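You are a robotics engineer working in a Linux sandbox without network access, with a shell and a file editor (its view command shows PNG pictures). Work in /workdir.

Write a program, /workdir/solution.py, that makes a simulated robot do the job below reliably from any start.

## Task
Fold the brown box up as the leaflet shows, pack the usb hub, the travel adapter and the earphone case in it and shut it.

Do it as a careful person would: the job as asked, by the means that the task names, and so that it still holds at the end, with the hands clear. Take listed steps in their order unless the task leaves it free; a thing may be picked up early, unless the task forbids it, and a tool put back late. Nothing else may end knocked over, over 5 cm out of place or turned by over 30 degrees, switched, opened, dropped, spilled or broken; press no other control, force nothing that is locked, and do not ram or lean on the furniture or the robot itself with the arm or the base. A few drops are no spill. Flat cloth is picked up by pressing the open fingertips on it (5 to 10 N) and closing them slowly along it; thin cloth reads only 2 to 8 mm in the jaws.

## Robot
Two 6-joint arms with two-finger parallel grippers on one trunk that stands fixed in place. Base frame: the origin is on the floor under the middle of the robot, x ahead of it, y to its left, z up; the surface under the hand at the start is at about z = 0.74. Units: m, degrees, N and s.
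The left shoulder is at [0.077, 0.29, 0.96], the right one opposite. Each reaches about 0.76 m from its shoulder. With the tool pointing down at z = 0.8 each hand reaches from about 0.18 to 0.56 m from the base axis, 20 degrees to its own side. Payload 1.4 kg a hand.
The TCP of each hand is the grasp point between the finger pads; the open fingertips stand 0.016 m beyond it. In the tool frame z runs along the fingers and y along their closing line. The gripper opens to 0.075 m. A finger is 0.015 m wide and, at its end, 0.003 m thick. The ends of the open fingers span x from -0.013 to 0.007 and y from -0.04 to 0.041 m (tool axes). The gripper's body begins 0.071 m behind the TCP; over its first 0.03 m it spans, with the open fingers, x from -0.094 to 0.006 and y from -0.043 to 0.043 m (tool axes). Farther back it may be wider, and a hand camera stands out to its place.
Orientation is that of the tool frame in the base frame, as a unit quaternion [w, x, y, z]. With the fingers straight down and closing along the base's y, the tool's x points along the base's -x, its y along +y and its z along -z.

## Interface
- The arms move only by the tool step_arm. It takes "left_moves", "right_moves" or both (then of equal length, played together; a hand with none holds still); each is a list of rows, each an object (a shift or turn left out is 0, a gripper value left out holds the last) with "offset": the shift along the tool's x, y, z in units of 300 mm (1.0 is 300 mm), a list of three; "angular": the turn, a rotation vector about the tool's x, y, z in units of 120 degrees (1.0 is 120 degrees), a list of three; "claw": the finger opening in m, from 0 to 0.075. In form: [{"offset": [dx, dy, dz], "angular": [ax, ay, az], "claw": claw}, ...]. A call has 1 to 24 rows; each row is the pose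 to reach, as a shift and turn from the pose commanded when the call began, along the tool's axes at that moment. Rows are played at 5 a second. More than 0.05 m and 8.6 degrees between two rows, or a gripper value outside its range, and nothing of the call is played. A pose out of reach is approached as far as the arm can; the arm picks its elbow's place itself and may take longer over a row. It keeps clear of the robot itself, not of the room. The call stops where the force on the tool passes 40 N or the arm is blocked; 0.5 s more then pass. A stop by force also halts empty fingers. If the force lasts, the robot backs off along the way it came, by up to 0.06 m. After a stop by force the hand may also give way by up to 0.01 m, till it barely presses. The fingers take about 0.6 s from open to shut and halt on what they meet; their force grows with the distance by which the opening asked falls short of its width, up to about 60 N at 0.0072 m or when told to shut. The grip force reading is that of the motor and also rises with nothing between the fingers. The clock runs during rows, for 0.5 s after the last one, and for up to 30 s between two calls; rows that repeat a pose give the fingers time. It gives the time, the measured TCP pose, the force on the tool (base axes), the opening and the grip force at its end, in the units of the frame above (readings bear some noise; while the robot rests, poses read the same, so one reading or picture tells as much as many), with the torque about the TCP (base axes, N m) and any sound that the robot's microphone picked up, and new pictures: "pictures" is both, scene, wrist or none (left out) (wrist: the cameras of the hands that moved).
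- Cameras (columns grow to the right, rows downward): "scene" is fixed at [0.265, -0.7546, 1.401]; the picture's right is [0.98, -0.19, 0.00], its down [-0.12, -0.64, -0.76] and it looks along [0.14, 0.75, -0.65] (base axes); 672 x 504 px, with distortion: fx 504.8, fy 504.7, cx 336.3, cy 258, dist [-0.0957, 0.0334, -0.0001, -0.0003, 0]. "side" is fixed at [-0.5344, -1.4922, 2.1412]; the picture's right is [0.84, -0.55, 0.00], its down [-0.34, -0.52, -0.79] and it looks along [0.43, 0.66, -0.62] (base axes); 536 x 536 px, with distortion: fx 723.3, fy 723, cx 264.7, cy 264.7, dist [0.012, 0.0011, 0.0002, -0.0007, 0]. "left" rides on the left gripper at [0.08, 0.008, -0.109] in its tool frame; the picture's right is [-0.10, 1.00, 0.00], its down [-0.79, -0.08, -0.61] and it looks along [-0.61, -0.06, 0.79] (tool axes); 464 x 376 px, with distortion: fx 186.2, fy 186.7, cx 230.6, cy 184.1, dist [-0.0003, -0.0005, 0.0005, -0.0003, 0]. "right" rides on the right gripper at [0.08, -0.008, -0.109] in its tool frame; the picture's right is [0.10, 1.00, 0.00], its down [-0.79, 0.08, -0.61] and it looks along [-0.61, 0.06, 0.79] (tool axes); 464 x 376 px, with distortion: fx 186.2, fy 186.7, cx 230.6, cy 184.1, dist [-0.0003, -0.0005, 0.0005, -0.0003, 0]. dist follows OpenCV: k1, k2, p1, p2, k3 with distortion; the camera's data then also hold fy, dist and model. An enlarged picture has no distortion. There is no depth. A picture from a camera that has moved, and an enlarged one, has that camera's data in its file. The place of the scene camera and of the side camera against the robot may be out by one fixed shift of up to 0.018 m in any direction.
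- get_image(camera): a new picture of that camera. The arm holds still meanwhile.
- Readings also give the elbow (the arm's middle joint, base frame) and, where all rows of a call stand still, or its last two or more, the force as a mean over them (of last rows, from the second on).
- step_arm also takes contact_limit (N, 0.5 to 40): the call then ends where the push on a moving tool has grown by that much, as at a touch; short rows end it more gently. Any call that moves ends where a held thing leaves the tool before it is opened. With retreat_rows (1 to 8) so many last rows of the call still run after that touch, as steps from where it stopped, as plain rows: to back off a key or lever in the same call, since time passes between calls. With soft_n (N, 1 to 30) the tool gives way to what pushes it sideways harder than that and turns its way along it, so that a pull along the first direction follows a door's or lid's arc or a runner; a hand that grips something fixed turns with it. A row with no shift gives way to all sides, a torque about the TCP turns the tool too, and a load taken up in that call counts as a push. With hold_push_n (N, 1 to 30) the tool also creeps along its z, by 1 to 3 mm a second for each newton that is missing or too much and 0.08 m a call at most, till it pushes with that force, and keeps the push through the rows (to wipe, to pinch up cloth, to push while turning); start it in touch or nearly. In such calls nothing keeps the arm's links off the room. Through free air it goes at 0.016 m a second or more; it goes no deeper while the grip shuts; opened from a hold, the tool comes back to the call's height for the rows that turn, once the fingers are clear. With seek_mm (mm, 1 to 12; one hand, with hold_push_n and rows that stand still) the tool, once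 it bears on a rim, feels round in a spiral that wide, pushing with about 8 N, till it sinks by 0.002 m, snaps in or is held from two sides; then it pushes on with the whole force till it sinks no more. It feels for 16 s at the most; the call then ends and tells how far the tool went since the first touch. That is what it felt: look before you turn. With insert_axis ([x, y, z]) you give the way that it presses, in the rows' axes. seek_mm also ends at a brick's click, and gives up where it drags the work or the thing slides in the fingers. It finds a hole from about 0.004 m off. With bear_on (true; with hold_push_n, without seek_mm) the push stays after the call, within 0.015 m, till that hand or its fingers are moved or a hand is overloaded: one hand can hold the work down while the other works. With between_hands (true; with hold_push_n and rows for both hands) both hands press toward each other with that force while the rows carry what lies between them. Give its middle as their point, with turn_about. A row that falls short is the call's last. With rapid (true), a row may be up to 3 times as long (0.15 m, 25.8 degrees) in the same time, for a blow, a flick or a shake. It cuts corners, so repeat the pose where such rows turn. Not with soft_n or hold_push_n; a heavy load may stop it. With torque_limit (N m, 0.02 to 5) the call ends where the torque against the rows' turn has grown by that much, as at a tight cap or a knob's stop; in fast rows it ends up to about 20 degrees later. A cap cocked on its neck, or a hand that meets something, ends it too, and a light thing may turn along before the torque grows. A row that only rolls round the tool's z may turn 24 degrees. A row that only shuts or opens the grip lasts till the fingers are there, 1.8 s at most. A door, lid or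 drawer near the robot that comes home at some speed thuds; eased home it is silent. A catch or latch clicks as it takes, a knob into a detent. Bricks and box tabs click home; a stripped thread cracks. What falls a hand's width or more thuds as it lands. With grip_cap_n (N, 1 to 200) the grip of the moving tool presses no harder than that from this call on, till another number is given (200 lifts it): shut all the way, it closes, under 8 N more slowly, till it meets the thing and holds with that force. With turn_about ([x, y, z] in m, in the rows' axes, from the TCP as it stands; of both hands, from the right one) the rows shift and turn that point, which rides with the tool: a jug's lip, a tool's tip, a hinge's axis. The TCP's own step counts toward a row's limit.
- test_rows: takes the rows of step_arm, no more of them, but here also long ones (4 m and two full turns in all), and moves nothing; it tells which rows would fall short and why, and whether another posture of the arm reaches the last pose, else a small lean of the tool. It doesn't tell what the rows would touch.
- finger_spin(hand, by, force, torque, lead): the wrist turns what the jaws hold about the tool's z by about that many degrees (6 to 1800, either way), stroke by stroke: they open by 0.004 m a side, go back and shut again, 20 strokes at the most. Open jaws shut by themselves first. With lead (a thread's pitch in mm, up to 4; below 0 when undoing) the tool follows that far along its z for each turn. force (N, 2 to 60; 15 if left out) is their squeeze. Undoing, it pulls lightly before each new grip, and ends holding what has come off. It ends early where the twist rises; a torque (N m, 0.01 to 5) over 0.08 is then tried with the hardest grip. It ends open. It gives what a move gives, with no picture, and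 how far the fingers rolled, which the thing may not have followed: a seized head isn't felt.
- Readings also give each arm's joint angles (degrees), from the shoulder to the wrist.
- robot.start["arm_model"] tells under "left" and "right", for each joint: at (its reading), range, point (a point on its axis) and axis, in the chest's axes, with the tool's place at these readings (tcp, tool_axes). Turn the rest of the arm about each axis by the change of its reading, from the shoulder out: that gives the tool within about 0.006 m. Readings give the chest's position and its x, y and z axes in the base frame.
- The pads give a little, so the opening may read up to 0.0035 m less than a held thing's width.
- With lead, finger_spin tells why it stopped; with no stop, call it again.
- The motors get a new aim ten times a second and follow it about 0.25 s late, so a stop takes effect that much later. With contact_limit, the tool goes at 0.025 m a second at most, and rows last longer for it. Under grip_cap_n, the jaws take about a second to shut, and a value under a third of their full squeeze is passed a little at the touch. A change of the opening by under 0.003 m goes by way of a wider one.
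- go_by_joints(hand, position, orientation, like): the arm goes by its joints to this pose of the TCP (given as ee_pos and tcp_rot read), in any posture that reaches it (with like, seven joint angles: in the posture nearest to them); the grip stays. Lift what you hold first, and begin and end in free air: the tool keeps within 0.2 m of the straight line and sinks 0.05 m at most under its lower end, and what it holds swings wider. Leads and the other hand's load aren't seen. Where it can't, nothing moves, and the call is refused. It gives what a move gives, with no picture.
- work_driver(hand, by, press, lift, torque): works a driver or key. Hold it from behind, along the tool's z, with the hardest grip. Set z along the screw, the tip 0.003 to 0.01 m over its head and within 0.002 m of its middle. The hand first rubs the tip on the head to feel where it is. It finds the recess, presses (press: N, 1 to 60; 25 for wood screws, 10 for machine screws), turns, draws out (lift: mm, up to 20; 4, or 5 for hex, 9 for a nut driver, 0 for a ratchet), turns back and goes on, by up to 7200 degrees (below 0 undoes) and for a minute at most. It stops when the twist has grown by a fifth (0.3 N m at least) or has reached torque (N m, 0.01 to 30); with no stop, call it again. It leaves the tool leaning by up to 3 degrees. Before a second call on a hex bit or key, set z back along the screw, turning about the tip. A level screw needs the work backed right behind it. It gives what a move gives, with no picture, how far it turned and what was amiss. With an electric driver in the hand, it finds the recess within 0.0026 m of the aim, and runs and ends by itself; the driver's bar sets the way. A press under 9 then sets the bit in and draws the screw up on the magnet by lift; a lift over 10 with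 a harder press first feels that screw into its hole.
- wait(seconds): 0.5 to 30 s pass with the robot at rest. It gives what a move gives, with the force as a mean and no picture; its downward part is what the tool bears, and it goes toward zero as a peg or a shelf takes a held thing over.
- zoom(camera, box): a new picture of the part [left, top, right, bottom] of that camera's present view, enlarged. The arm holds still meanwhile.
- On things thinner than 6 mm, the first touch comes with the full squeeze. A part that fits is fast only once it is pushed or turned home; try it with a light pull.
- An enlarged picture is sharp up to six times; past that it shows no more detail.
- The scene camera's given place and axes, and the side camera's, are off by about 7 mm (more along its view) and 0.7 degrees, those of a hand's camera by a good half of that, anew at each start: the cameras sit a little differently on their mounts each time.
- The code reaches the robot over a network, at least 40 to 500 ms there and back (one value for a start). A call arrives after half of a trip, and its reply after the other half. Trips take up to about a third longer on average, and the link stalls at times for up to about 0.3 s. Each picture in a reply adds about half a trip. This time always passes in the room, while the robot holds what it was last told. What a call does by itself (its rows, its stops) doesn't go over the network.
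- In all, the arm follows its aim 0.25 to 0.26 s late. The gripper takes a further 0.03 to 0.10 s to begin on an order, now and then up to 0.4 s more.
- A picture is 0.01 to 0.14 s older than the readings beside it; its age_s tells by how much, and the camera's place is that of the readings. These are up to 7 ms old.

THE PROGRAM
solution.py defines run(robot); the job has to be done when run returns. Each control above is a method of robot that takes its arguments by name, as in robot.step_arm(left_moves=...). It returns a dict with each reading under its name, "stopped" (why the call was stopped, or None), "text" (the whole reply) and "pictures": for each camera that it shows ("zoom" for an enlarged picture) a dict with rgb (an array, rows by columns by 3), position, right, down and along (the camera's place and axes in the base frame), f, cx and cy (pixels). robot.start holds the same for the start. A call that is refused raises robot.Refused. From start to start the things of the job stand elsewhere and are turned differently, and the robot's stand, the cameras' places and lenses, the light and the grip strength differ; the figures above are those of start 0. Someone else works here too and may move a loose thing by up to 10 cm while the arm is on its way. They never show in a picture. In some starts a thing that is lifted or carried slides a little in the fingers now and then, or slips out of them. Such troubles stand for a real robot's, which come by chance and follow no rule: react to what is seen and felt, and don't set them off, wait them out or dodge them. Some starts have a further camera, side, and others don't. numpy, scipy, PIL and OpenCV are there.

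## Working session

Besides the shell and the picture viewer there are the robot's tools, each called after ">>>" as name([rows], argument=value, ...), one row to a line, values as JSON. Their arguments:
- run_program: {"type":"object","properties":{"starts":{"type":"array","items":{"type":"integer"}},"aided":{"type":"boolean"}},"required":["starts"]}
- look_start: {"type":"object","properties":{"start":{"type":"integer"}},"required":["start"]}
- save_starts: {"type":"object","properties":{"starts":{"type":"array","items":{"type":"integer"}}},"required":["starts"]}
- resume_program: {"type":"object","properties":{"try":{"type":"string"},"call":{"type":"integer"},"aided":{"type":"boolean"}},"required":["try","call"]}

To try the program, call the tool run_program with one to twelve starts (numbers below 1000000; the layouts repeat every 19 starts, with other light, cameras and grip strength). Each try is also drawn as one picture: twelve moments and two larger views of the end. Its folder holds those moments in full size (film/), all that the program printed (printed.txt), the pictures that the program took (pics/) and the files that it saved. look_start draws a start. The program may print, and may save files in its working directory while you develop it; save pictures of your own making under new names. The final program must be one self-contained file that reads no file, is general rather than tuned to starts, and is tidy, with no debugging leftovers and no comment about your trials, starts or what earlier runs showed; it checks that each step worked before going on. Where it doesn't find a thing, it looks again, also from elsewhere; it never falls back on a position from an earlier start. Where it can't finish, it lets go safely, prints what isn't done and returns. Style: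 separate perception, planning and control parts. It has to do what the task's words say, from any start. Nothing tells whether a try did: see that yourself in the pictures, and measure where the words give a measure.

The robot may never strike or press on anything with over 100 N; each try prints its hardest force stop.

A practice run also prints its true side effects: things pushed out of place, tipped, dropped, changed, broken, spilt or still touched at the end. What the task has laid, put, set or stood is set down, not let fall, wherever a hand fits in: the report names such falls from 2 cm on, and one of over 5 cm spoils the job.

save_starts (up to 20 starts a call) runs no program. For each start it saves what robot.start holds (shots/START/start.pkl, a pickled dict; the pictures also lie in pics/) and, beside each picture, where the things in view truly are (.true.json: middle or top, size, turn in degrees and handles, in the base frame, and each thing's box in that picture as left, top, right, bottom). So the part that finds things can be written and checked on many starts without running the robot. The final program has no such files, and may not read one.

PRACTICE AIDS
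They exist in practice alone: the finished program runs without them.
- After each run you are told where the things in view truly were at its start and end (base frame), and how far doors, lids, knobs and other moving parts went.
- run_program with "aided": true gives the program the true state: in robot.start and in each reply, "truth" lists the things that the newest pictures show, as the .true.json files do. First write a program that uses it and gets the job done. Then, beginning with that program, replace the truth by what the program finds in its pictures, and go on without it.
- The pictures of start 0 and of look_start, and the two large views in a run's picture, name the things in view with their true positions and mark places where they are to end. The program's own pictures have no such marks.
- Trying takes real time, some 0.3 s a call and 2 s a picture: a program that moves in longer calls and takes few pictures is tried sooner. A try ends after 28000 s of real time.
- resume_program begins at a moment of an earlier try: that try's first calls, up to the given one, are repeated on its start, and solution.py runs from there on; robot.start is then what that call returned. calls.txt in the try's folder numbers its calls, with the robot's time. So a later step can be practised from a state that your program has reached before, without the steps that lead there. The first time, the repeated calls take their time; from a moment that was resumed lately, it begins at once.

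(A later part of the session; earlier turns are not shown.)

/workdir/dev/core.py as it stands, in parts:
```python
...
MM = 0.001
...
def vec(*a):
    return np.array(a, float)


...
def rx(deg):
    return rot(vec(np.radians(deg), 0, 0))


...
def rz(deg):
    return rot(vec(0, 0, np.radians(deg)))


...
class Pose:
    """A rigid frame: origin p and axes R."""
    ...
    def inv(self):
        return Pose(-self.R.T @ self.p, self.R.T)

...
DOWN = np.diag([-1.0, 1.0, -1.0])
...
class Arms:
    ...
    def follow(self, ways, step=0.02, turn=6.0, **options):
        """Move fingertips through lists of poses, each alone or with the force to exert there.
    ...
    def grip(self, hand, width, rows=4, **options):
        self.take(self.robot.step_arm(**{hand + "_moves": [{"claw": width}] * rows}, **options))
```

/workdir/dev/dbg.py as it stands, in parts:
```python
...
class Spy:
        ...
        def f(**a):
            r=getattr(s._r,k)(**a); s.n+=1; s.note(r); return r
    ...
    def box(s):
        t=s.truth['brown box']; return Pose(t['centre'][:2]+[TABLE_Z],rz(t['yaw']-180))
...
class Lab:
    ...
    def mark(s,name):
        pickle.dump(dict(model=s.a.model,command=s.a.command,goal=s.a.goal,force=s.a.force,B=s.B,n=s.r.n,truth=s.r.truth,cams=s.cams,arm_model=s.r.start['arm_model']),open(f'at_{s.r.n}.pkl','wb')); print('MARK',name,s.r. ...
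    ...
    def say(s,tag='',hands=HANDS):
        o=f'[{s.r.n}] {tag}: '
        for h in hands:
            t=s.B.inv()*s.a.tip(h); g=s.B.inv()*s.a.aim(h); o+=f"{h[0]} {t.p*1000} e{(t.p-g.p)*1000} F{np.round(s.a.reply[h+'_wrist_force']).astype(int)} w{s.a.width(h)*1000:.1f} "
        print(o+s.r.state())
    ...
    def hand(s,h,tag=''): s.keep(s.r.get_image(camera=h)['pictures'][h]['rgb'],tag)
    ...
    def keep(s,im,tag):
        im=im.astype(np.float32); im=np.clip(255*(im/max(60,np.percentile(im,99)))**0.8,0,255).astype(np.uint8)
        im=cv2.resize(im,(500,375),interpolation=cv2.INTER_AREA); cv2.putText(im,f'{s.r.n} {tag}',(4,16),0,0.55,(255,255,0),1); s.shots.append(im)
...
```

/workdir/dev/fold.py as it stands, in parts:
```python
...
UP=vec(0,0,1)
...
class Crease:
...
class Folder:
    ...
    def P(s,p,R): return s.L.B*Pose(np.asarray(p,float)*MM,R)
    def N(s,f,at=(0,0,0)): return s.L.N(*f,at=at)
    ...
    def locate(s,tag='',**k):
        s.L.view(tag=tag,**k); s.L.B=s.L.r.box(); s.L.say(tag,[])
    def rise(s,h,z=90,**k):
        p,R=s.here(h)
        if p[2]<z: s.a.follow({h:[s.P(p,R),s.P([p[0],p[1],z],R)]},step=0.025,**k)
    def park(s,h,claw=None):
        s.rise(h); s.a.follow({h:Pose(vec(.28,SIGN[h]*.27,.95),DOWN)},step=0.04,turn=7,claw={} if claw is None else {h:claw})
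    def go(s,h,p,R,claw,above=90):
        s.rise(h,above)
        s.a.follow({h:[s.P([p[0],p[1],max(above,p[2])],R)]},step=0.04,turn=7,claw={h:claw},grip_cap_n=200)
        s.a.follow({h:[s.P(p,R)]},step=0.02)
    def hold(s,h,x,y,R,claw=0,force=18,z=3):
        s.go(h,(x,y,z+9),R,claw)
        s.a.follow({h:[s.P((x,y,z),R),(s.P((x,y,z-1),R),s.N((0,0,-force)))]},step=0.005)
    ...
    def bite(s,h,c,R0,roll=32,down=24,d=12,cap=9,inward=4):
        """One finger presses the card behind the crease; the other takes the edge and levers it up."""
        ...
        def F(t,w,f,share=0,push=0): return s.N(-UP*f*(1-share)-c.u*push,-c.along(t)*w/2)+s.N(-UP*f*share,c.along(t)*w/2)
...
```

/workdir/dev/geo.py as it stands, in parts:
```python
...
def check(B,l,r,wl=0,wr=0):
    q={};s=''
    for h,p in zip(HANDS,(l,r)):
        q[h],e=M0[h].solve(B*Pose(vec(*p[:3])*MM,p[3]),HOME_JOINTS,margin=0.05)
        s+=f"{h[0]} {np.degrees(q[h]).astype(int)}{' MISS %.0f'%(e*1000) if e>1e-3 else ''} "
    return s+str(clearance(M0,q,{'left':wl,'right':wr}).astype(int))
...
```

>>> resume_program(try="048_start0", call=102, aided=true)

```text
start 0: the program ran to its end; ended at 370 s after 50 calls; force stops 0; side effects: none; picture: runs/049_start0/film.png
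truly, at the start (base frame, m): brown box middle [0.357, -0.037, 0.741], turned 174.0 degrees; usb hub middle [0.577, 0.141, 0.749], turned -31.0 degrees; brown box inside top [0.357, -0.039, 0.743], turned 174.0 degrees; travel adapter middle [0.551, -0.027, 0.754], turned 99.0 degrees; earphone case middle [0.551, -0.166, 0.752], turned 84.0 degrees; brown box right front ear middle [0.262, 0.085, 0.741], turned to -0.0 degrees (shut 90.0, open 0.0); brown box back wall middle [0.346, -0.149, 0.741], turned to -0.0 degrees (shut 90.0, open 0.0); brown box inner wall middle [0.374, 0.131, 0.741], turned to -0.0 degrees (shut 90.0, open 0.0); brown box wall top middle [0.371, 0.103, 0.741], turned to -0.0 degrees (shut 90.0, open 0.0); brown box right back ear middle [0.239, -0.138, 0.741], turned to 0.0 degrees (shut 90.0, open 0.0); brown box front wall middle [0.368, 0.074, 0.741], turned to -0.0 degrees (shut 90.0, open 0.0); brown box lid middle [0.335, -0.256, 0.741], turned to 0.0 degrees (shut 90.0, open 0.0); brown box right lid wing middle [0.238, -0.249, 0.741], turned to 0.0 degrees (shut 90.0, open 0.0); brown box right side middle [0.25, -0.027, 0.741], turned to -0.0 degrees (shut 90.0, open 0.0); brown box left back ear middle [0.452, -0.159, 0.741], turned to 0.0 degrees (shut 90.0, open 0.0); brown box left lid wing middle [0.431, -0.269, 0.741], turned to 0.0 degrees (shut 90.0, open 0.0)
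truly, at the end (base frame, m): brown box middle [0.387, 0.053, 0.741], turned -179.0 degrees; usb hub middle [0.577, 0.141, 0.749], turned -31.0 degrees; brown box inside top [0.387, 0.052, 0.743], turned -179.0 degrees; travel adapter middle [0.551, -0.027, 0.754], turned 99.0 degrees; earphone case middle [0.551, -0.166, 0.752], turned 84.0 degrees; brown box right front ear middle [0.324, 0.143, 0.774], turned to 74.5 degrees (shut 90.0, open 0.0); brown box right lid wing middle [0.294, -0.171, 0.742], turned to 0.2 degrees (shut 90.0, open 0.0); brown box inner wall middle [0.384, 0.223, 0.742], turned to -0.0 degrees (shut 90.0, open 0.0); brown box lid flap middle [0.392, -0.268, 0.742], turned to 0.3 degrees (shut 90.0, open 0.0); brown box wall top middle [0.385, 0.194, 0.742], turned to 0.3 degrees (shut 90.0, open 0.0); brown box front wall middle [0.385, 0.166, 0.742], turned to 0.1 degrees (shut 90.0, open 0.0); brown box lid middle [0.39, -0.166, 0.741], turned to -0.0 degrees (shut 90.0, open 0.0); brown box left front ear middle [0.449, 0.148, 0.774], turned to 69.0 degrees (shut 90.0, open 0.0); brown box right side middle [0.299, 0.052, 0.766], turned to 74.7 degrees (shut 90.0, open 0.0); door lever middle [0.089, 0.514, 1.021], turned to -0.0 degrees (shut 0.0, open 40.0); brown box right back ear middle [0.327, -0.033, 0.774], turned to 86.6 degrees (shut 90.0, open 0.0)
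truly, parts that move: brown box right front ear turns from 90 (shut) to 0 (open) degrees: -0 at the start, -0.1 to 157.4 on the way, 74.5 at the end; brown box back wall turns from 90 (shut) to 0 (open) degrees: -0 at the start, -0 to 0.4 on the way, -0 at the end; brown box inner wall turns from 90 (shut) to 0 (open) degrees: -0 at the start, -0 to -0 on the way, -0 at the end; brown box wall top turns from 90 (shut) to 0 (open) degrees: -0 at the start, -0 to 0.4 on the way, 0.3 at the end; brown box right back ear turns from 90 (shut) to 0 (open) degrees: 0 at the start, -0.5 to 147.8 on the way, 86.6 at the end; brown box front wall turns from 90 (shut) to 0 (open) degrees: -0 at the start, -0 to 0.2 on the way, 0.1 at the end; brown box lid turns from 90 (shut) to 0 (open) degrees: 0 at the start, -0.4 to 0 on the way, -0 at the end; brown box right lid wing turns from 90 (shut) to 0 (open) degrees: 0 at the start, 0 to 0.2 on the way, 0.2 at the end
MARK held 106
[111] top: l [68.9 53.2 32.7] e[ 7.9 -0.7  3.2] F[-2  1  0] w0.0 box [0.397, 0.051, 0.741] -1 tilt 0 Rs=79 Ls=72 Lfe=147 Lbe=-1
[114] ear: box [0.397, 0.051, 0.741] -1 tilt 0 Rs=79 Ls=73 Lfe=86 Lbe=-1
[119] top: l [-70.   52.7  28.3] e[-8.6 -1.2 -1.5] F[ 1  0 -1] w0.0 box [0.397, 0.051, 0.741] -1 tilt 0 Rs=70 Ls=73 Rfe=157 Lfe=86 Lbe=-1
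[122] ear: box [0.397, 0.052, 0.741] -1 tilt 0 Rs=70 Ls=73 Rfe=93 Lfe=86 Lbe=-1
[127] : box [0.397, 0.052, 0.742] -2 tilt 0 Rs=70 Rfe=93 Lfe=86
MARK front ears 127
MARK held 130
[135] top: r [ 70.7 -53.6  35.5] e[6.2 0.2 3.8] F[-3 -2  0] w0.0 box [0.387, 0.053, 0.741] 1 tilt 0 Rs=81 Ls=72 Rfe=73 Lfe=60 Lbe=154
[138] ear: box [0.387, 0.053, 0.741] 1 tilt 0 Rs=81 Ls=72 Rfe=73 Lfe=60 Lbe=91
[144] top: r [-67.  -54.1  27.1] e[-6.4 -0.2 -2.1] F[ 1 -1  1] w0.0 box [0.387, 0.053, 0.741] 1 tilt 0 Rs=75 Ls=72 Rfe=72 Lfe=59 Rbe=148 Lbe=91
[147] ear: box [0.387, 0.053, 0.741] 1 tilt 0 Rs=75 Ls=72 Rfe=72 Lfe=59 Rbe=87 Lbe=91
[152] : box [0.387, 0.053, 0.741] 1 tilt 0 Rs=75 Rfe=74 Lfe=69 Rbe=87
MARK back ears 152
```

View /workdir/pics/last.png

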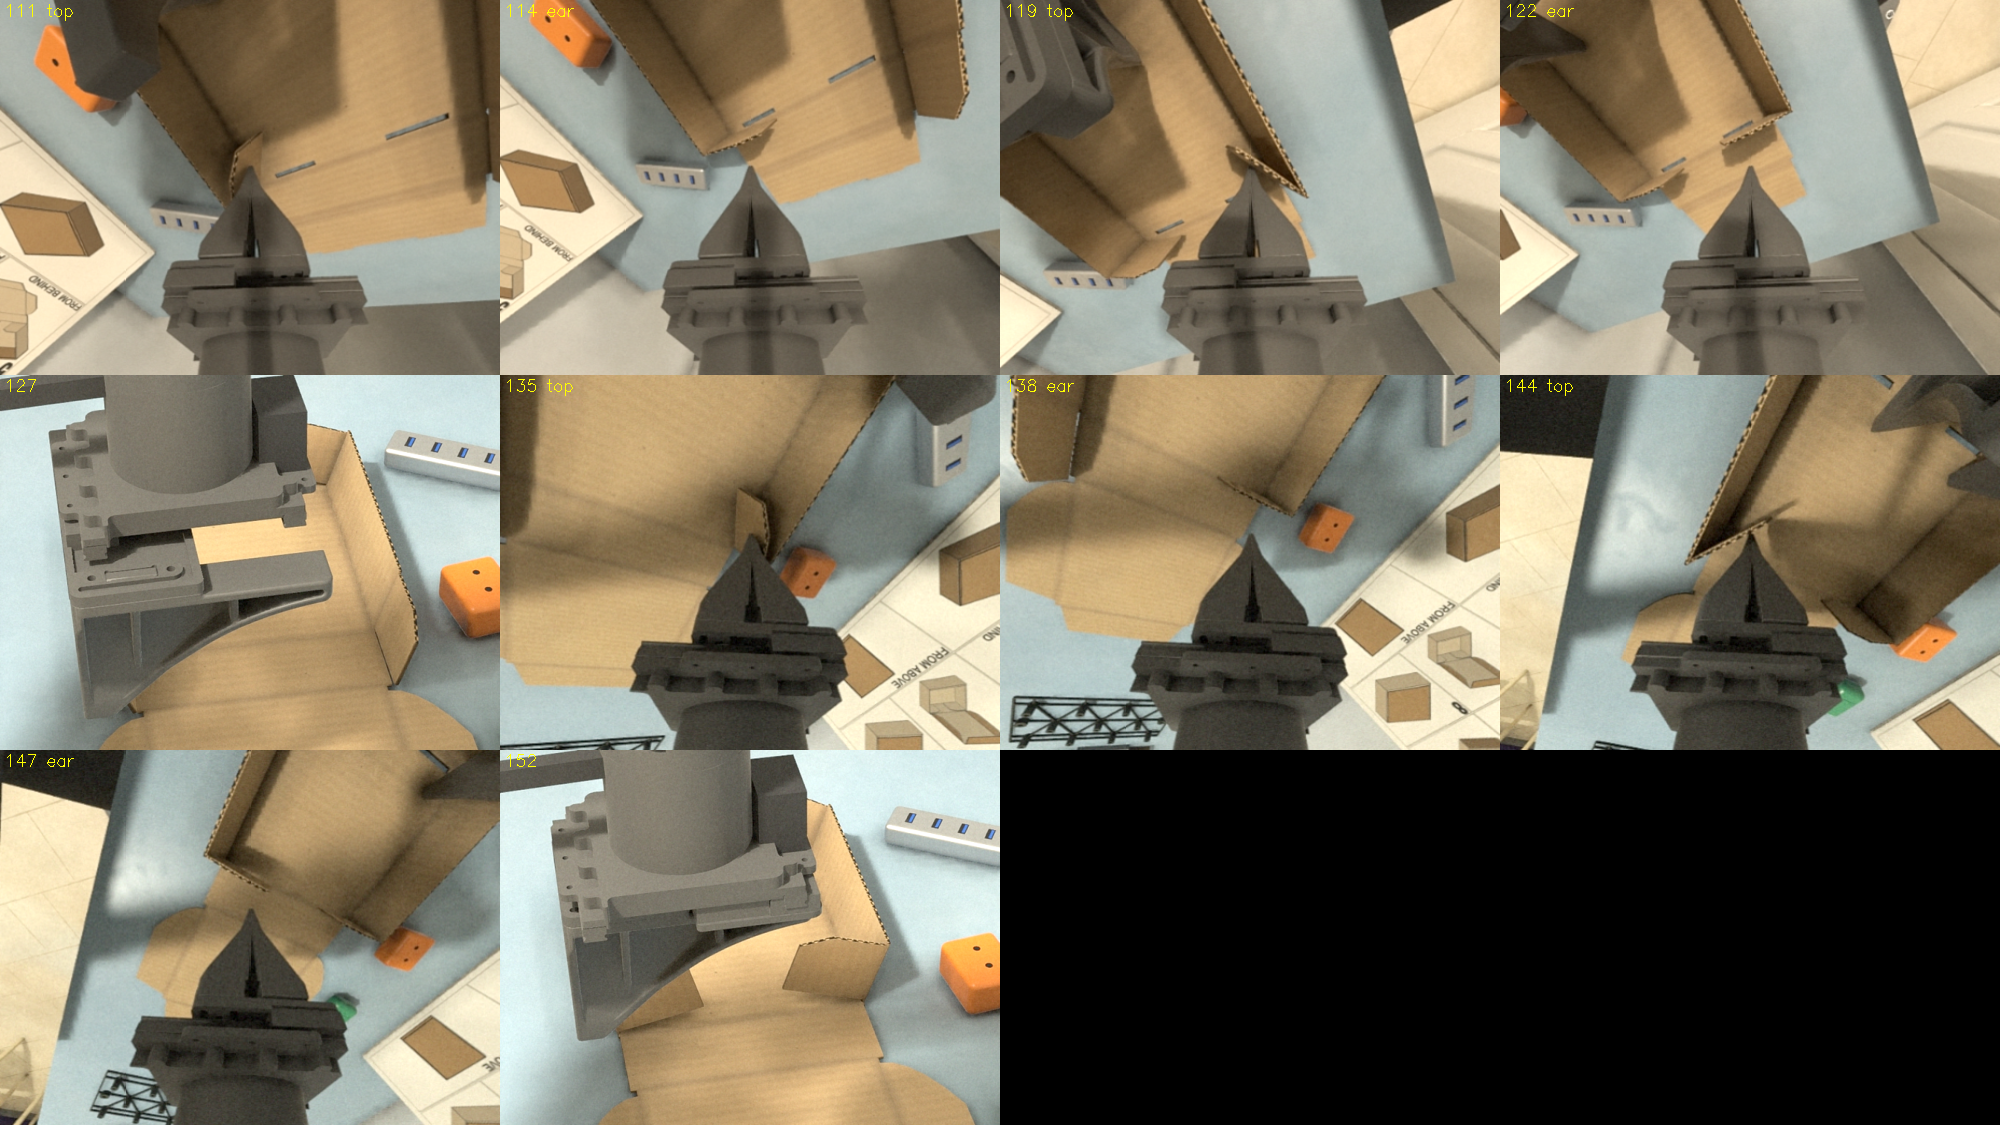

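```bash
cd /workdir/dev; cat >> fold.py <<'E'
    def front(s):
        a=s.a; h='left'
        def A(y,z,lean,w=0,f=(0,0)):
            R=rx(-lean)@DOWN; y_=R[:,1]*w/2
            return (s.P(vec(0,y,z)+y_,R),s.N((0,f[0],f[1]),-y_))
        def look(tag): s.L.hand(h,tag); s.L.say(tag,[h])
        p=s.L.B.inv()*A(207,14,30)[0]; s.go(h,p.p/MM,p.R,0)
        a.follow({h:[A(203,2,30),A(190,2,30,0,(-1,0)),A(188,3,30,0,(-3,0))]},step=0.005); look('edge')
        a.follow({h:[A(183,18,30,0,(-3,0.3)),A(172,36,30,0,(-2,0.5)),A(152,52,30,0,(-1.5,0.5)),A(120,60,30,0,(-1.5,0.5))]},step=0.006); look('up')
        a.follow({h:[A(122,62,30,48,(-2,0))]},claw={h:0.048},step=0.01)
        a.follow({h:[A(90,66,30,48,(-3,0))]},step=0.006); look('wall')
        a.follow({h:[A(65,66,30,48,(-4,-2)),A(46,62,30,48,(-3,-2))]},step=0.006); look('over')
        a.follow({h:[A(42,46,15,48,(-2,-3)),A(42,30,6,48,(-1,-3))]},step=0.006); look('down')
        a.follow({h:[A(54,17,3,36,(0,-2))]},step=0.006,claw={h:0.036}); look('36')
        a.follow({h:[A(68,13,0,22,(0,-1))]},step=0.006,claw={h:0.022}); look('22')
        a.follow({h:[A(77,13,0,12)]},step=0.006,claw={h:0},grip_cap_n=30,rest=6); look('shut')
        a.grip(h,0.04,grip_cap_n=200); s.rise(h); look('done')
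E
cat > exp.py <<'E'
from fold import *
@guarded
def run(robot,keep):
    L=Lab(robot,resume='/workdir/runs/049_start0/at_152.pkl'); keep.append(L); a=L.a; F=Folder(L)
    c=Crease((0,141,1.5),(0,1,0),51.3,80)
    for i in range(2):
        ok=F.bite('left',c,DOWN,roll=28,d=14); L.hand('left'); L.B=L.r.box(); L.say('bitten',[])
    F.go('left',(0,207,60),rx(-30)@DOWN,0)
    F.hold('right',0,-45,rx(30)@rz(90)@DOWN); L.mark('held')
    F.front(); F.park('right'); F.locate(); L.mark('front')
E
cat > t.py <<'E'
from geo import *
B=Pose(vec(.39,.05,.74),rz(0))
for hy,hl in ((45,30),(55,35),(60,40)):
  H=[(0,-hy,2,rx(hl)@rz(90)@DOWN)]
  for y,z,l in ((207,2,30),(67,50,30),(65,40,15),(66,28,6),(72,16,3),(83,13,0)):
    print(hy,hl,y,check(B,(0,y,z,rx(-l)@DOWN),H[0],wl=.048))
print(check(B,(0,155,15,rx(28)@DOWN),(0,-300,200,DOWN)))
E
python3 t.py
```

```text
45 30 207 l [ -7  43 104  35  60  -8] r [ 37  42 101  16  66 -48] [180 177  96 145]
45 30 67 l [ 13  35 105  31  60  15] r [ 37  42 101  16  66 -48] [ 36  48 103 145]
45 30 65 l [20 37 99 37 75 20] r [ 37  42 101  16  66 -48] [ 18  43 104 145]
45 30 66 l [23 41 95 41 84 23] r [ 37  42 101  16  66 -48] [  9  47 101 145]
45 30 72 l [24 42 94 40 87 24] r [ 37  42 101  16  66 -48] [ 13  50  98 145]
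45 30 83 l [24 43 94 41 90 24] r [ 37  42 101  16  66 -48] [ 19  52  97 145]
55 35 207 l [ -7  43 104  35  60  -8] r [ 34  40 107  10  61 -50] [199 198  96 145]
55 35 67 l [ 13  35 105  31  60  15] r [ 34  40 107  10  61 -50] [ 55  59 103 145]
55 35 65 l [20 37 99 37 75 20] r [ 34  40 107  10  61 -50] [ 37  38 104 145]
55 35 66 l [23 41 95 41 84 23] r [ 34  40 107  10  61 -50] [ 29  58 101 145]
55 35 72 l [24 42 94 40 87 24] r [ 34  40 107  10  61 -50] [ 32  67  98 145]
55 35 83 l [24 43 94 41 90 24] r [ 34  40 107  10  61 -50] [ 39  70  97 145]
60 40 207 l [ -7  43 104  35  60  -8] r [ 32  39 111   4  56 -50] [214 214  96 145]
60 40 67 l [ 13  35 105  31  60  15] r [ 32  39 111   4  56 -50] [ 70  72 103 145]
60 40 65 l [20 37 99 37 75 20] r [ 32  39 111   4  56 -50] [ 51  51 104 145]
60 40 66 l [23 41 95 41 84 23] r [ 32  39 111   4  56 -50] [ 43  63 101 145]
60 40 72 l [24 42 94 40 87 24] r [ 32  39 111   4  56 -50] [ 46  77  98 145]
60 40 83 l [24 43 94 41 90 24] r [ 32  39 111   4  56 -50] [ 53  80  97 145]
l [ 25  50  87  55 115  28] r [ 7 23 81 74 89  7] [273 253  96 184]
```

```bash
cd /workdir/dev; sed -i "s/F.hold('right',0,-45,rx(30)@rz(90)@DOWN)/F.hold('right',0,-56,rx(37)@rz(90)@DOWN)/" exp.py
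```

```text
(no output)
```

>>> resume_program(try="049_start0", call=152, aided=true)

```text
start 0: the program ran to its end; ended at 479 s after 54 calls; force stops 0; side effects: kit box inner is still touched; picture: runs/050_start0/film.png
truly, at the start (base frame, m): brown box middle [0.357, -0.037, 0.741], turned 174.0 degrees; usb hub middle [0.577, 0.141, 0.749], turned -31.0 degrees; brown box inside top [0.357, -0.039, 0.743], turned 174.0 degrees; travel adapter middle [0.551, -0.027, 0.754], turned 99.0 degrees; earphone case middle [0.551, -0.166, 0.752], turned 84.0 degrees; brown box right front ear middle [0.262, 0.085, 0.741], turned to -0.0 degrees (shut 90.0, open 0.0); brown box back wall middle [0.346, -0.149, 0.741], turned to -0.0 degrees (shut 90.0, open 0.0); brown box inner wall middle [0.374, 0.131, 0.741], turned to -0.0 degrees (shut 90.0, open 0.0); brown box wall top middle [0.371, 0.103, 0.741], turned to -0.0 degrees (shut 90.0, open 0.0); brown box right back ear middle [0.239, -0.138, 0.741], turned to 0.0 degrees (shut 90.0, open 0.0); brown box front wall middle [0.368, 0.074, 0.741], turned to -0.0 degrees (shut 90.0, open 0.0); brown box lid middle [0.335, -0.256, 0.741], turned to 0.0 degrees (shut 90.0, open 0.0); brown box right lid wing middle [0.238, -0.249, 0.741], turned to 0.0 degrees (shut 90.0, open 0.0); brown box right side middle [0.25, -0.027, 0.741], turned to -0.0 degrees (shut 90.0, open 0.0); brown box left back ear middle [0.452, -0.159, 0.741], turned to 0.0 degrees (shut 90.0, open 0.0); brown box left lid wing middle [0.431, -0.269, 0.741], turned to 0.0 degrees (shut 90.0, open 0.0)
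truly, at the end (base frame, m): brown box middle [0.396, 0.029, 0.741], turned -177.0 degrees; usb hub middle [0.577, 0.141, 0.749], turned -31.0 degrees; brown box inside top [0.396, 0.027, 0.743], turned -177.0 degrees; travel adapter middle [0.551, -0.027, 0.754], turned 99.0 degrees; earphone case middle [0.555, -0.165, 0.752], turned 89.0 degrees; brown box inner wall middle [0.392, 0.112, 0.816], turned to 49.6 degrees (shut 90.0, open 0.0); brown box wall top middle [0.391, 0.128, 0.794], turned to 7.4 degrees (shut 90.0, open 0.0); brown box front wall middle [0.392, 0.122, 0.766], turned to 75.7 degrees (shut 90.0, open 0.0); brown box right front ear middle [0.334, 0.108, 0.772], turned to 92.5 degrees (shut 90.0, open 0.0); brown box left front ear middle [0.451, 0.117, 0.773], turned to 86.1 degrees (shut 90.0, open 0.0); brown box right side middle [0.309, 0.025, 0.767], turned to 78.2 degrees (shut 90.0, open 0.0); brown box left side middle [0.483, 0.033, 0.767], turned to 76.9 degrees (shut 90.0, open 0.0); brown box left back ear middle [0.459, -0.052, 0.773], turned to 89.9 degrees (shut 90.0, open 0.0); brown box right back ear middle [0.341, -0.059, 0.772], turned to 85.9 degrees (shut 90.0, open 0.0); brown box back wall middle [0.401, -0.083, 0.741], turned to -0.0 degrees (shut 90.0, open 0.0); brown box right lid wing middle [0.309, -0.198, 0.742], turned to 0.2 degrees (shut 90.0, open 0.0)
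truly, parts that move: brown box right front ear turns from 90 (shut) to 0 (open) degrees: -0 at the start, -0.1 to 157.4 on the way, 92.5 at the end; brown box back wall turns from 90 (shut) to 0 (open) degrees: -0 at the start, -0.1 to 0.4 on the way, -0 at the end; brown box inner wall turns from 90 (shut) to 0 (open) degrees: -0 at the start, -0 to 78.2 on the way, 49.6 at the end; brown box wall top turns from 90 (shut) to 0 (open) degrees: -0 at the start, -0 to 17.9 on the way, 7.4 at the end; brown box right back ear turns from 90 (shut) to 0 (open) degrees: 0 at the start, -0.5 to 147.8 on the way, 85.9 at the end; brown box front wall turns from 90 (shut) to 0 (open) degrees: -0 at the start, -0.3 to 94.6 on the way, 75.7 at the end; brown box lid turns from 90 (shut) to 0 (open) degrees: 0 at the start, -0.5 to 0 on the way, -0 at the end; brown box right lid wing turns from 90 (shut) to 0 (open) degrees: 0 at the start, 0 to 0.2 on the way, 0.2 at the end
bite r-1.9 in12.4 w64.9 g10 | r3.1 in12.1 w64.5 g8 | r14.7 in10.9 w61.9 g12 | r27.8 in9.1 w51.4 g14 |  True
[163] bitten: box [0.392, 0.044, 0.742] 2 tilt 0 Rs=75 Ls=81 Rfe=75 Lfe=86 Rbe=86 Lbe=90 top=1 in=8
bite r-2.0 in10.6 w62.6 g12 | r3.8 in10.1 w62.2 g10 | r15.2 in8.9 w59.0 g11 | r28.5 in7.0 w49.6 g8 |  True
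[174] bitten: box [0.396, 0.037, 0.742] 3 tilt 0 Rs=75 Ls=81 Rfe=75 Lfe=86 Rbe=86 Lbe=90 top=2 in=13
MARK held 180
[185] edge: l [ -4.7 187.6   1.2] e[-4.7 -0.4 -1.8] F[ 1  5 -1] w0.0 box [0.396, 0.037, 0.741] 3 tilt 0 Rs=75 Ls=81 Rfe=75 Lfe=86 Rbe=86 Lbe=90 top=2 in=13
[187] up: l [  0.3 128.1  58.3] e[ 0.3  8.1 -1.7] F[-1  4  0] w0.0 box [0.396, 0.037, 0.741] 3 tilt 0 Rs=75 Ls=81 Rfe=75 Lfe=86 Rbe=86 Lbe=90 fw=24 top=18 in=66
[190] wall: l [  0.2 105.7  58. ] e[ 0.2 -5.1  4. ] F[-2  2  1] w48.3 box [0.396, 0.037, 0.741] 3 tilt 0 Rs=75 Ls=81 Rfe=80 Lfe=86 Rbe=86 Lbe=90 fw=61 top=16 in=68
[192] over: l [ 0.1 66.7 54.3] e[ 0.1 -0.1  4.3] F[-2  5  4] w48.3 box [0.396, 0.037, 0.741] 3 tilt 0 Rs=76 Ls=80 Rfe=102 Lfe=108 Rbe=86 Lbe=90 fw=93 top=14 in=60
[194] down: l [ 1.9 67.4 56.1] e[ 1.9  1.6 28.6] F[-2  6 16] w48.3 box [0.396, 0.037, 0.741] 3 tilt 0 Rs=77 Ls=80 Rfe=104 Lfe=111 Rbe=86 Lbe=90 fw=93 top=14 in=70
[196] 36: l [ 2.1 65.1 53.7] e[ 2.1 -6.9 37.6] F[-2  4 20] w37.8 box [0.396, 0.037, 0.741] 3 tilt 0 Rs=78 Ls=80 Rfe=103 Lfe=107 Rbe=86 Lbe=90 fw=93 top=11 in=78
[198] 22: l [ 2.8 70.4 54.2] e[ 2.8 -8.6 41.2] F[-2  3 21] w23.9 box [0.396, 0.037, 0.741] 3 tilt 0 Rs=79 Ls=80 Rfe=105 Lfe=106 Rbe=86 Lbe=90 fw=93 top=13 in=78 lid=-0
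[200] shut: l [ 5.2 78.5 57.9] e[ 5.2 -4.5 44.9] F[ 0 -1 19] w0.0 box [0.396, 0.037, 0.741] 3 tilt 0 Rs=80 Ls=80 Rfe=106 Lfe=106 Rbe=86 Lbe=90 fw=93 top=15 in=68
[203] done: l [-0.3 85.1 87.5] e[-0.3  2.1 -2.5] F[0 1 0] w39.9 box [0.396, 0.037, 0.741] 3 tilt 0 Rs=78 Ls=77 Rfe=93 Lfe=87 Rbe=86 Lbe=90 fw=81 top=7 in=49
[206] : box [0.396, 0.029, 0.741] 3 tilt 0 Rs=78 Ls=77 Rfe=92 Lfe=86 Rbe=86 Lbe=90 fw=76 top=7 in=50
MARK front 206
```

View /workdir/pics/last.png

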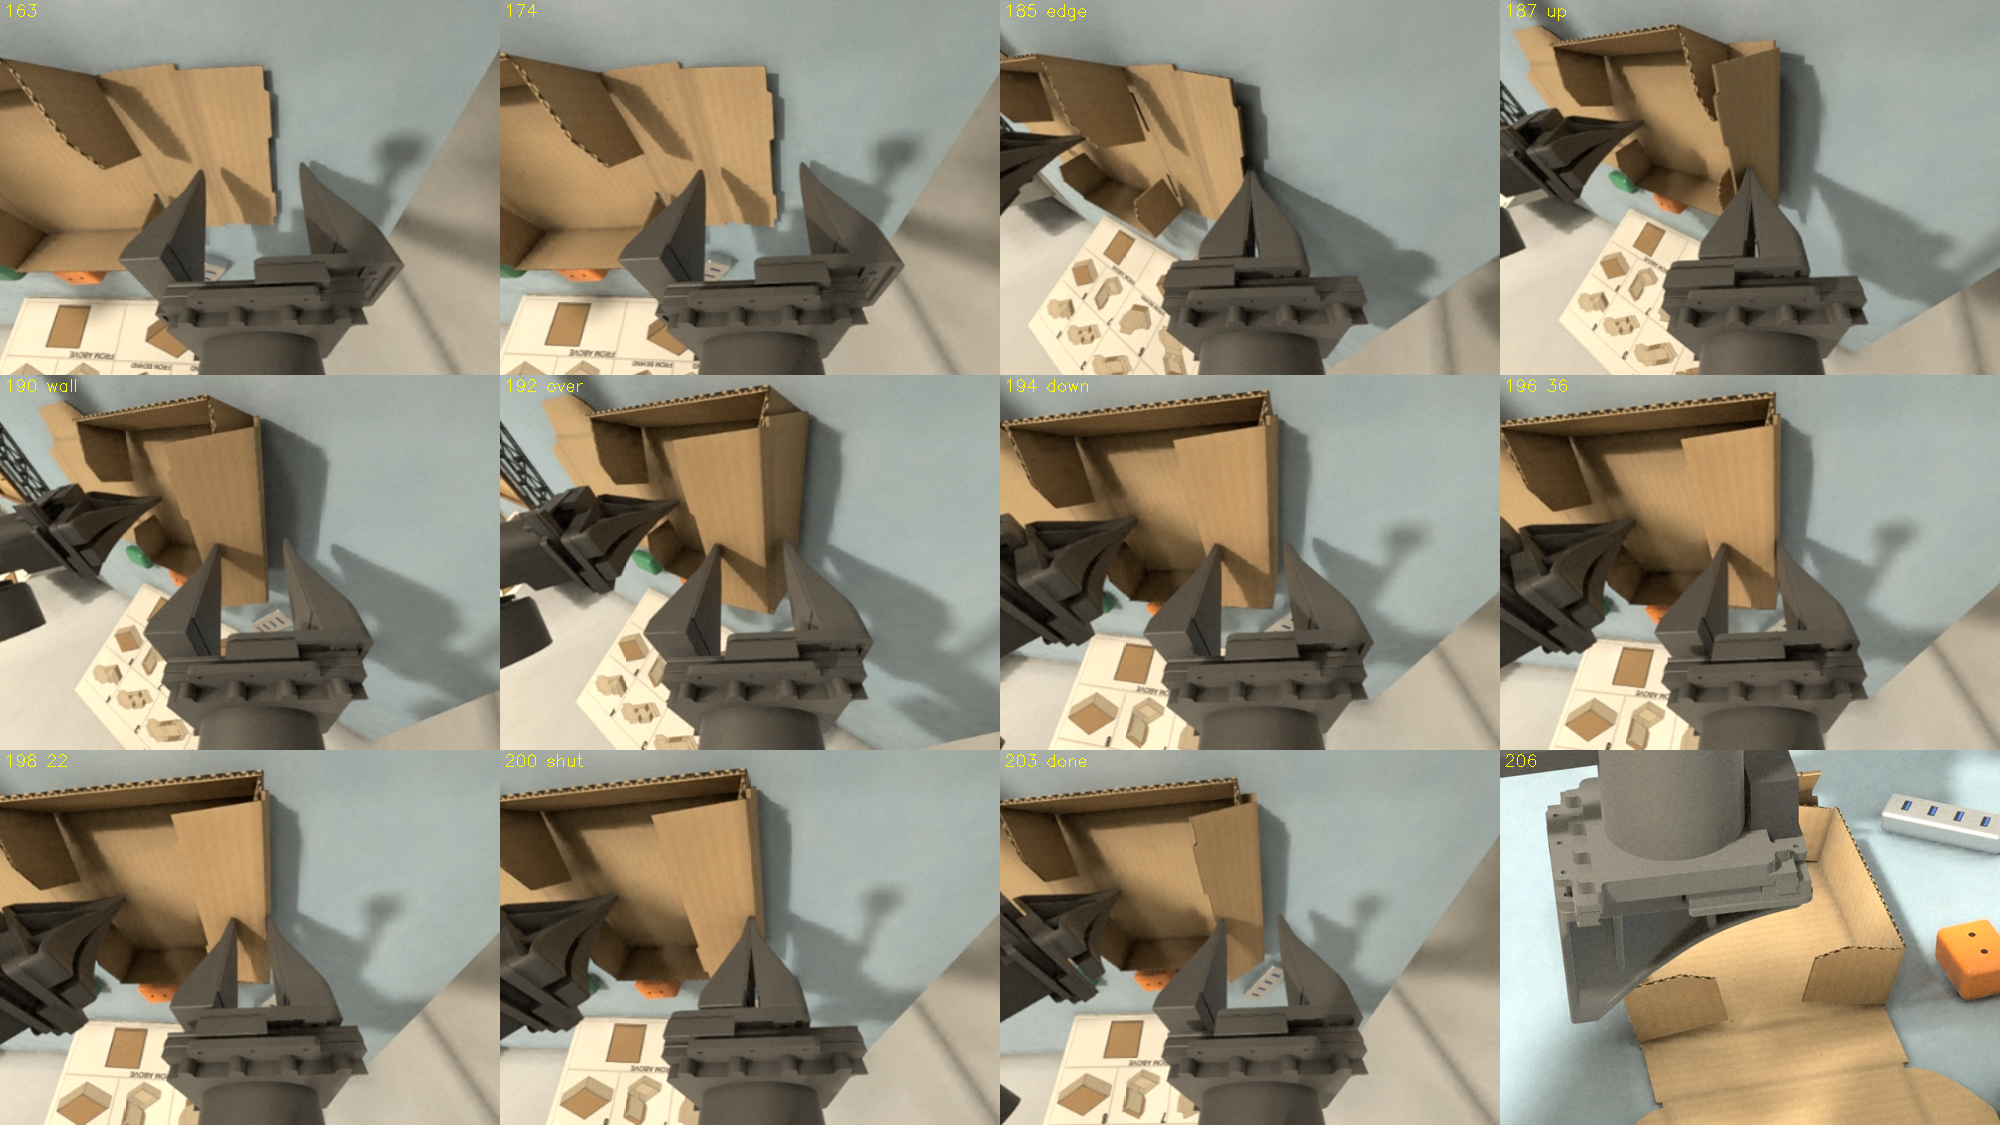

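```bash
cd /workdir/dev; python3 - <<'E'
s=open('fold.py').read()
i=s.index("        a.follow({h:[A(122,62,30,48")
s=s[:i]+'''        a.follow({h:[A(118,62,30,34,(-2,0))]},claw={h:0.034},step=0.01)
        a.follow({h:[A(90,66,30,34,(-2,0)),A(68,61,30,34,(-3,-1))]},step=0.006); look('over')
        a.follow({h:[A(62,44,15,34,(-2,-3))]},step=0.005,turn=3); look('205')
        a.follow({h:[A(65,31,6,27,(-1,-3))]},step=0.005,turn=3,claw={h:0.027}); look('228')
        a.follow({h:[A(71,20,0,18,(-1,-2))]},step=0.005,claw={h:0.018}); look('250')
        a.follow({h:[A(78,20,0,10,(-1,0))]},step=0.006,claw={h:0},grip_cap_n=12,rest=6); look('shut')
        a.follow({h:[A(78,10,0,10,(-1,-16))]},step=0.003); look('pressed')
        a.grip(h,0.04,grip_cap_n=200); s.rise(h); look('done')
'''
s=s.replace("""        if p[2]<z: s.a.follow({h:[s.P(p,R),s.P([p[0],p[1],z],R)]},step=0.025,**k)""","""        if p[2]<z: s.a.follow({h:[s.P(p,R),s.P(p+UP*6,R),s.P([p[0],p[1],z],R)]},step=0.025,**k)""")
open('fold.py','w').write(s)
E
cat > exp.py <<'E'
from fold import *
@guarded
def run(robot,keep):
    L=Lab(robot,resume='/workdir/runs/050_start0/at_180.pkl'); keep.append(L); a=L.a; F=Folder(L)
    F.front(); F.park('right'); L.hand('left'); L.B=L.r.box(); L.say(); L.mark('front')
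E
```

```text
(no output)
```

>>> resume_program(try="050_start0", call=180, aided=true)

```text
start 0: the program ran to its end; ended at 480 s after 26 calls; force stops 0; side effects: none; picture: runs/051_start0/film.png
truly, at the start (base frame, m): brown box middle [0.357, -0.037, 0.741], turned 174.0 degrees; usb hub middle [0.577, 0.141, 0.749], turned -31.0 degrees; brown box inside top [0.357, -0.039, 0.743], turned 174.0 degrees; travel adapter middle [0.551, -0.027, 0.754], turned 99.0 degrees; earphone case middle [0.551, -0.166, 0.752], turned 84.0 degrees; brown box right front ear middle [0.262, 0.085, 0.741], turned to -0.0 degrees (shut 90.0, open 0.0); brown box back wall middle [0.346, -0.149, 0.741], turned to -0.0 degrees (shut 90.0, open 0.0); brown box inner wall middle [0.374, 0.131, 0.741], turned to -0.0 degrees (shut 90.0, open 0.0); brown box wall top middle [0.371, 0.103, 0.741], turned to -0.0 degrees (shut 90.0, open 0.0); brown box right back ear middle [0.239, -0.138, 0.741], turned to 0.0 degrees (shut 90.0, open 0.0); brown box front wall middle [0.368, 0.074, 0.741], turned to -0.0 degrees (shut 90.0, open 0.0); brown box lid middle [0.335, -0.256, 0.741], turned to 0.0 degrees (shut 90.0, open 0.0); brown box right lid wing middle [0.238, -0.249, 0.741], turned to 0.0 degrees (shut 90.0, open 0.0); brown box right side middle [0.25, -0.027, 0.741], turned to -0.0 degrees (shut 90.0, open 0.0); brown box left back ear middle [0.452, -0.159, 0.741], turned to 0.0 degrees (shut 90.0, open 0.0); brown box left lid wing middle [0.431, -0.269, 0.741], turned to 0.0 degrees (shut 90.0, open 0.0)
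truly, at the end (base frame, m): brown box middle [0.396, 0.038, 0.741], turned -177.0 degrees; usb hub middle [0.577, 0.141, 0.749], turned -31.0 degrees; brown box inside top [0.396, 0.036, 0.743], turned -177.0 degrees; travel adapter middle [0.551, -0.027, 0.754], turned 99.0 degrees; earphone case middle [0.555, -0.165, 0.752], turned 89.0 degrees; brown box inner wall middle [0.391, 0.153, 0.813], turned to 40.1 degrees (shut 90.0, open 0.0); brown box wall top middle [0.39, 0.156, 0.786], turned to 6.2 degrees (shut 90.0, open 0.0); brown box left front ear middle [0.451, 0.125, 0.773], turned to 86.2 degrees (shut 90.0, open 0.0); brown box front wall middle [0.391, 0.139, 0.762], turned to 54.0 degrees (shut 90.0, open 0.0); brown box right front ear middle [0.334, 0.117, 0.773], turned to 92.6 degrees (shut 90.0, open 0.0); brown box left side middle [0.483, 0.042, 0.767], turned to 77.1 degrees (shut 90.0, open 0.0); brown box right side middle [0.309, 0.034, 0.767], turned to 77.5 degrees (shut 90.0, open 0.0); brown box left back ear middle [0.459, -0.043, 0.773], turned to 89.9 degrees (shut 90.0, open 0.0); brown box right back ear middle [0.341, -0.05, 0.773], turned to 85.9 degrees (shut 90.0, open 0.0); brown box right lid wing middle [0.309, -0.189, 0.742], turned to 0.2 degrees (shut 90.0, open 0.0); brown box lid flap middle [0.41, -0.284, 0.742], turned to 0.3 degrees (shut 90.0, open 0.0)
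truly, parts that move: brown box right front ear turns from 90 (shut) to 0 (open) degrees: -0 at the start, -0 to 116.8 on the way, 92.6 at the end; brown box back wall turns from 90 (shut) to 0 (open) degrees: -0 at the start, -0.1 to 0.2 on the way, 0.1 at the end; brown box inner wall turns from 90 (shut) to 0 (open) degrees: -0 at the start, -0 to 71.5 on the way, 40.1 at the end; brown box wall top turns from 90 (shut) to 0 (open) degrees: -0 at the start, -0 to 18.3 on the way, 6.2 at the end; brown box right back ear turns from 90 (shut) to 0 (open) degrees: 0 at the start, 0 to 86.6 on the way, 85.9 at the end; brown box front wall turns from 90 (shut) to 0 (open) degrees: -0 at the start, -0.3 to 94.7 on the way, 54 at the end; brown box lid turns from 90 (shut) to 0 (open) degrees: 0 at the start, -0.2 to 0 on the way, -0.1 at the end; brown box right lid wing turns from 90 (shut) to 0 (open) degrees: 0 at the start, 0 to 0.2 on the way, 0.2 at the end
[185] edge: l [ -3.9 187.2   1.8] e[-3.9 -0.8 -1.2] F[ 2  5 -1] w0.0 box [0.396, 0.037, 0.741] 3 tilt 0 Rs=75 Ls=81 Rfe=75 Lfe=86 Rbe=86 Lbe=90 top=2 in=14
[187] up: l [ -4.8 126.4  57.1] e[-4.8  6.4 -2.9] F[-1  3 -1] w0.0 box [0.396, 0.037, 0.741] 3 tilt 0 Rs=75 Ls=81 Rfe=75 Lfe=86 Rbe=86 Lbe=90 fw=23 top=18 in=72
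[190] over: l [-4.4 76.9 66.4] e[-4.4 -5.9 13.9] F[-4  3  7] w33.8 box [0.396, 0.037, 0.741] 3 tilt 0 Rs=75 Ls=81 Rfe=87 Lfe=88 Rbe=86 Lbe=90 fw=83 top=10 in=57
[192] 205: l [-3.5 65.7 62.3] e[ -3.5 -12.8  22.7] F[-4  2 13] w33.8 box [0.396, 0.037, 0.741] 3 tilt 0 Rs=75 Ls=80 Rfe=102 Lfe=110 Rbe=86 Lbe=90 fw=93 top=11 in=58
[194] 228: l [-3.3 66.9 58.7] e[ -3.3 -11.5  29.1] F[-4  3 16] w26.9 box [0.396, 0.037, 0.741] 3 tilt 0 Rs=76 Ls=79 Rfe=107 Lfe=119 Rbe=86 Lbe=90 fw=94 top=13 in=64
[196] 250: l [-2.2 68.6 57.9] e[ -2.2 -11.4  37.9] F[-4  4 21] w18.1 box [0.396, 0.037, 0.741] 3 tilt 0 Rs=76 Ls=78 Rfe=109 Lfe=117 Rbe=86 Lbe=90 fw=95 top=15 in=66
[198] shut: l [-0.7 73.7 58.3] e[-0.7 -9.3 38.3] F[ 0  0 15] w0.0 box [0.396, 0.037, 0.741] 3 tilt 0 Rs=77 Ls=77 Rfe=111 Lfe=110 Rbe=86 Lbe=90 fw=94 top=16 in=66
[200] pressed: l [-4.6 75.6 49.8] e[-4.6 -7.4 39.8] F[-3  0 37] w0.0 box [0.396, 0.037, 0.741] 3 tilt 0 Rs=78 Ls=78 Rfe=112 Lfe=112 Rbe=86 Lbe=90 fw=94 top=17 in=66
[203] done: l [ 13.5  79.1 174.9] e[13.5 -3.8 84.9] F[-1 -1 -2] w39.9 box [0.396, 0.038, 0.741] 3 tilt 0 Rs=78 Ls=77 Rfe=93 Lfe=86 Rbe=86 Lbe=90 fw=54 top=6 in=40
[206] : l [ 12.4  79.  176.6] e[12.5 -3.  86.6] F[-1  1 -2] w39.9 r [-112.6 -307.   211.8] e[19.4 -5.5  1.8] F[ 0  0 -1] w0.0 box [0.396, 0.038, 0.741] 3 tilt 0 Rs=78 Ls=77 Rfe=93 Lfe=86 Rbe=86 Lbe=90 fw=54 top=6 in=40
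MARK front 206
```

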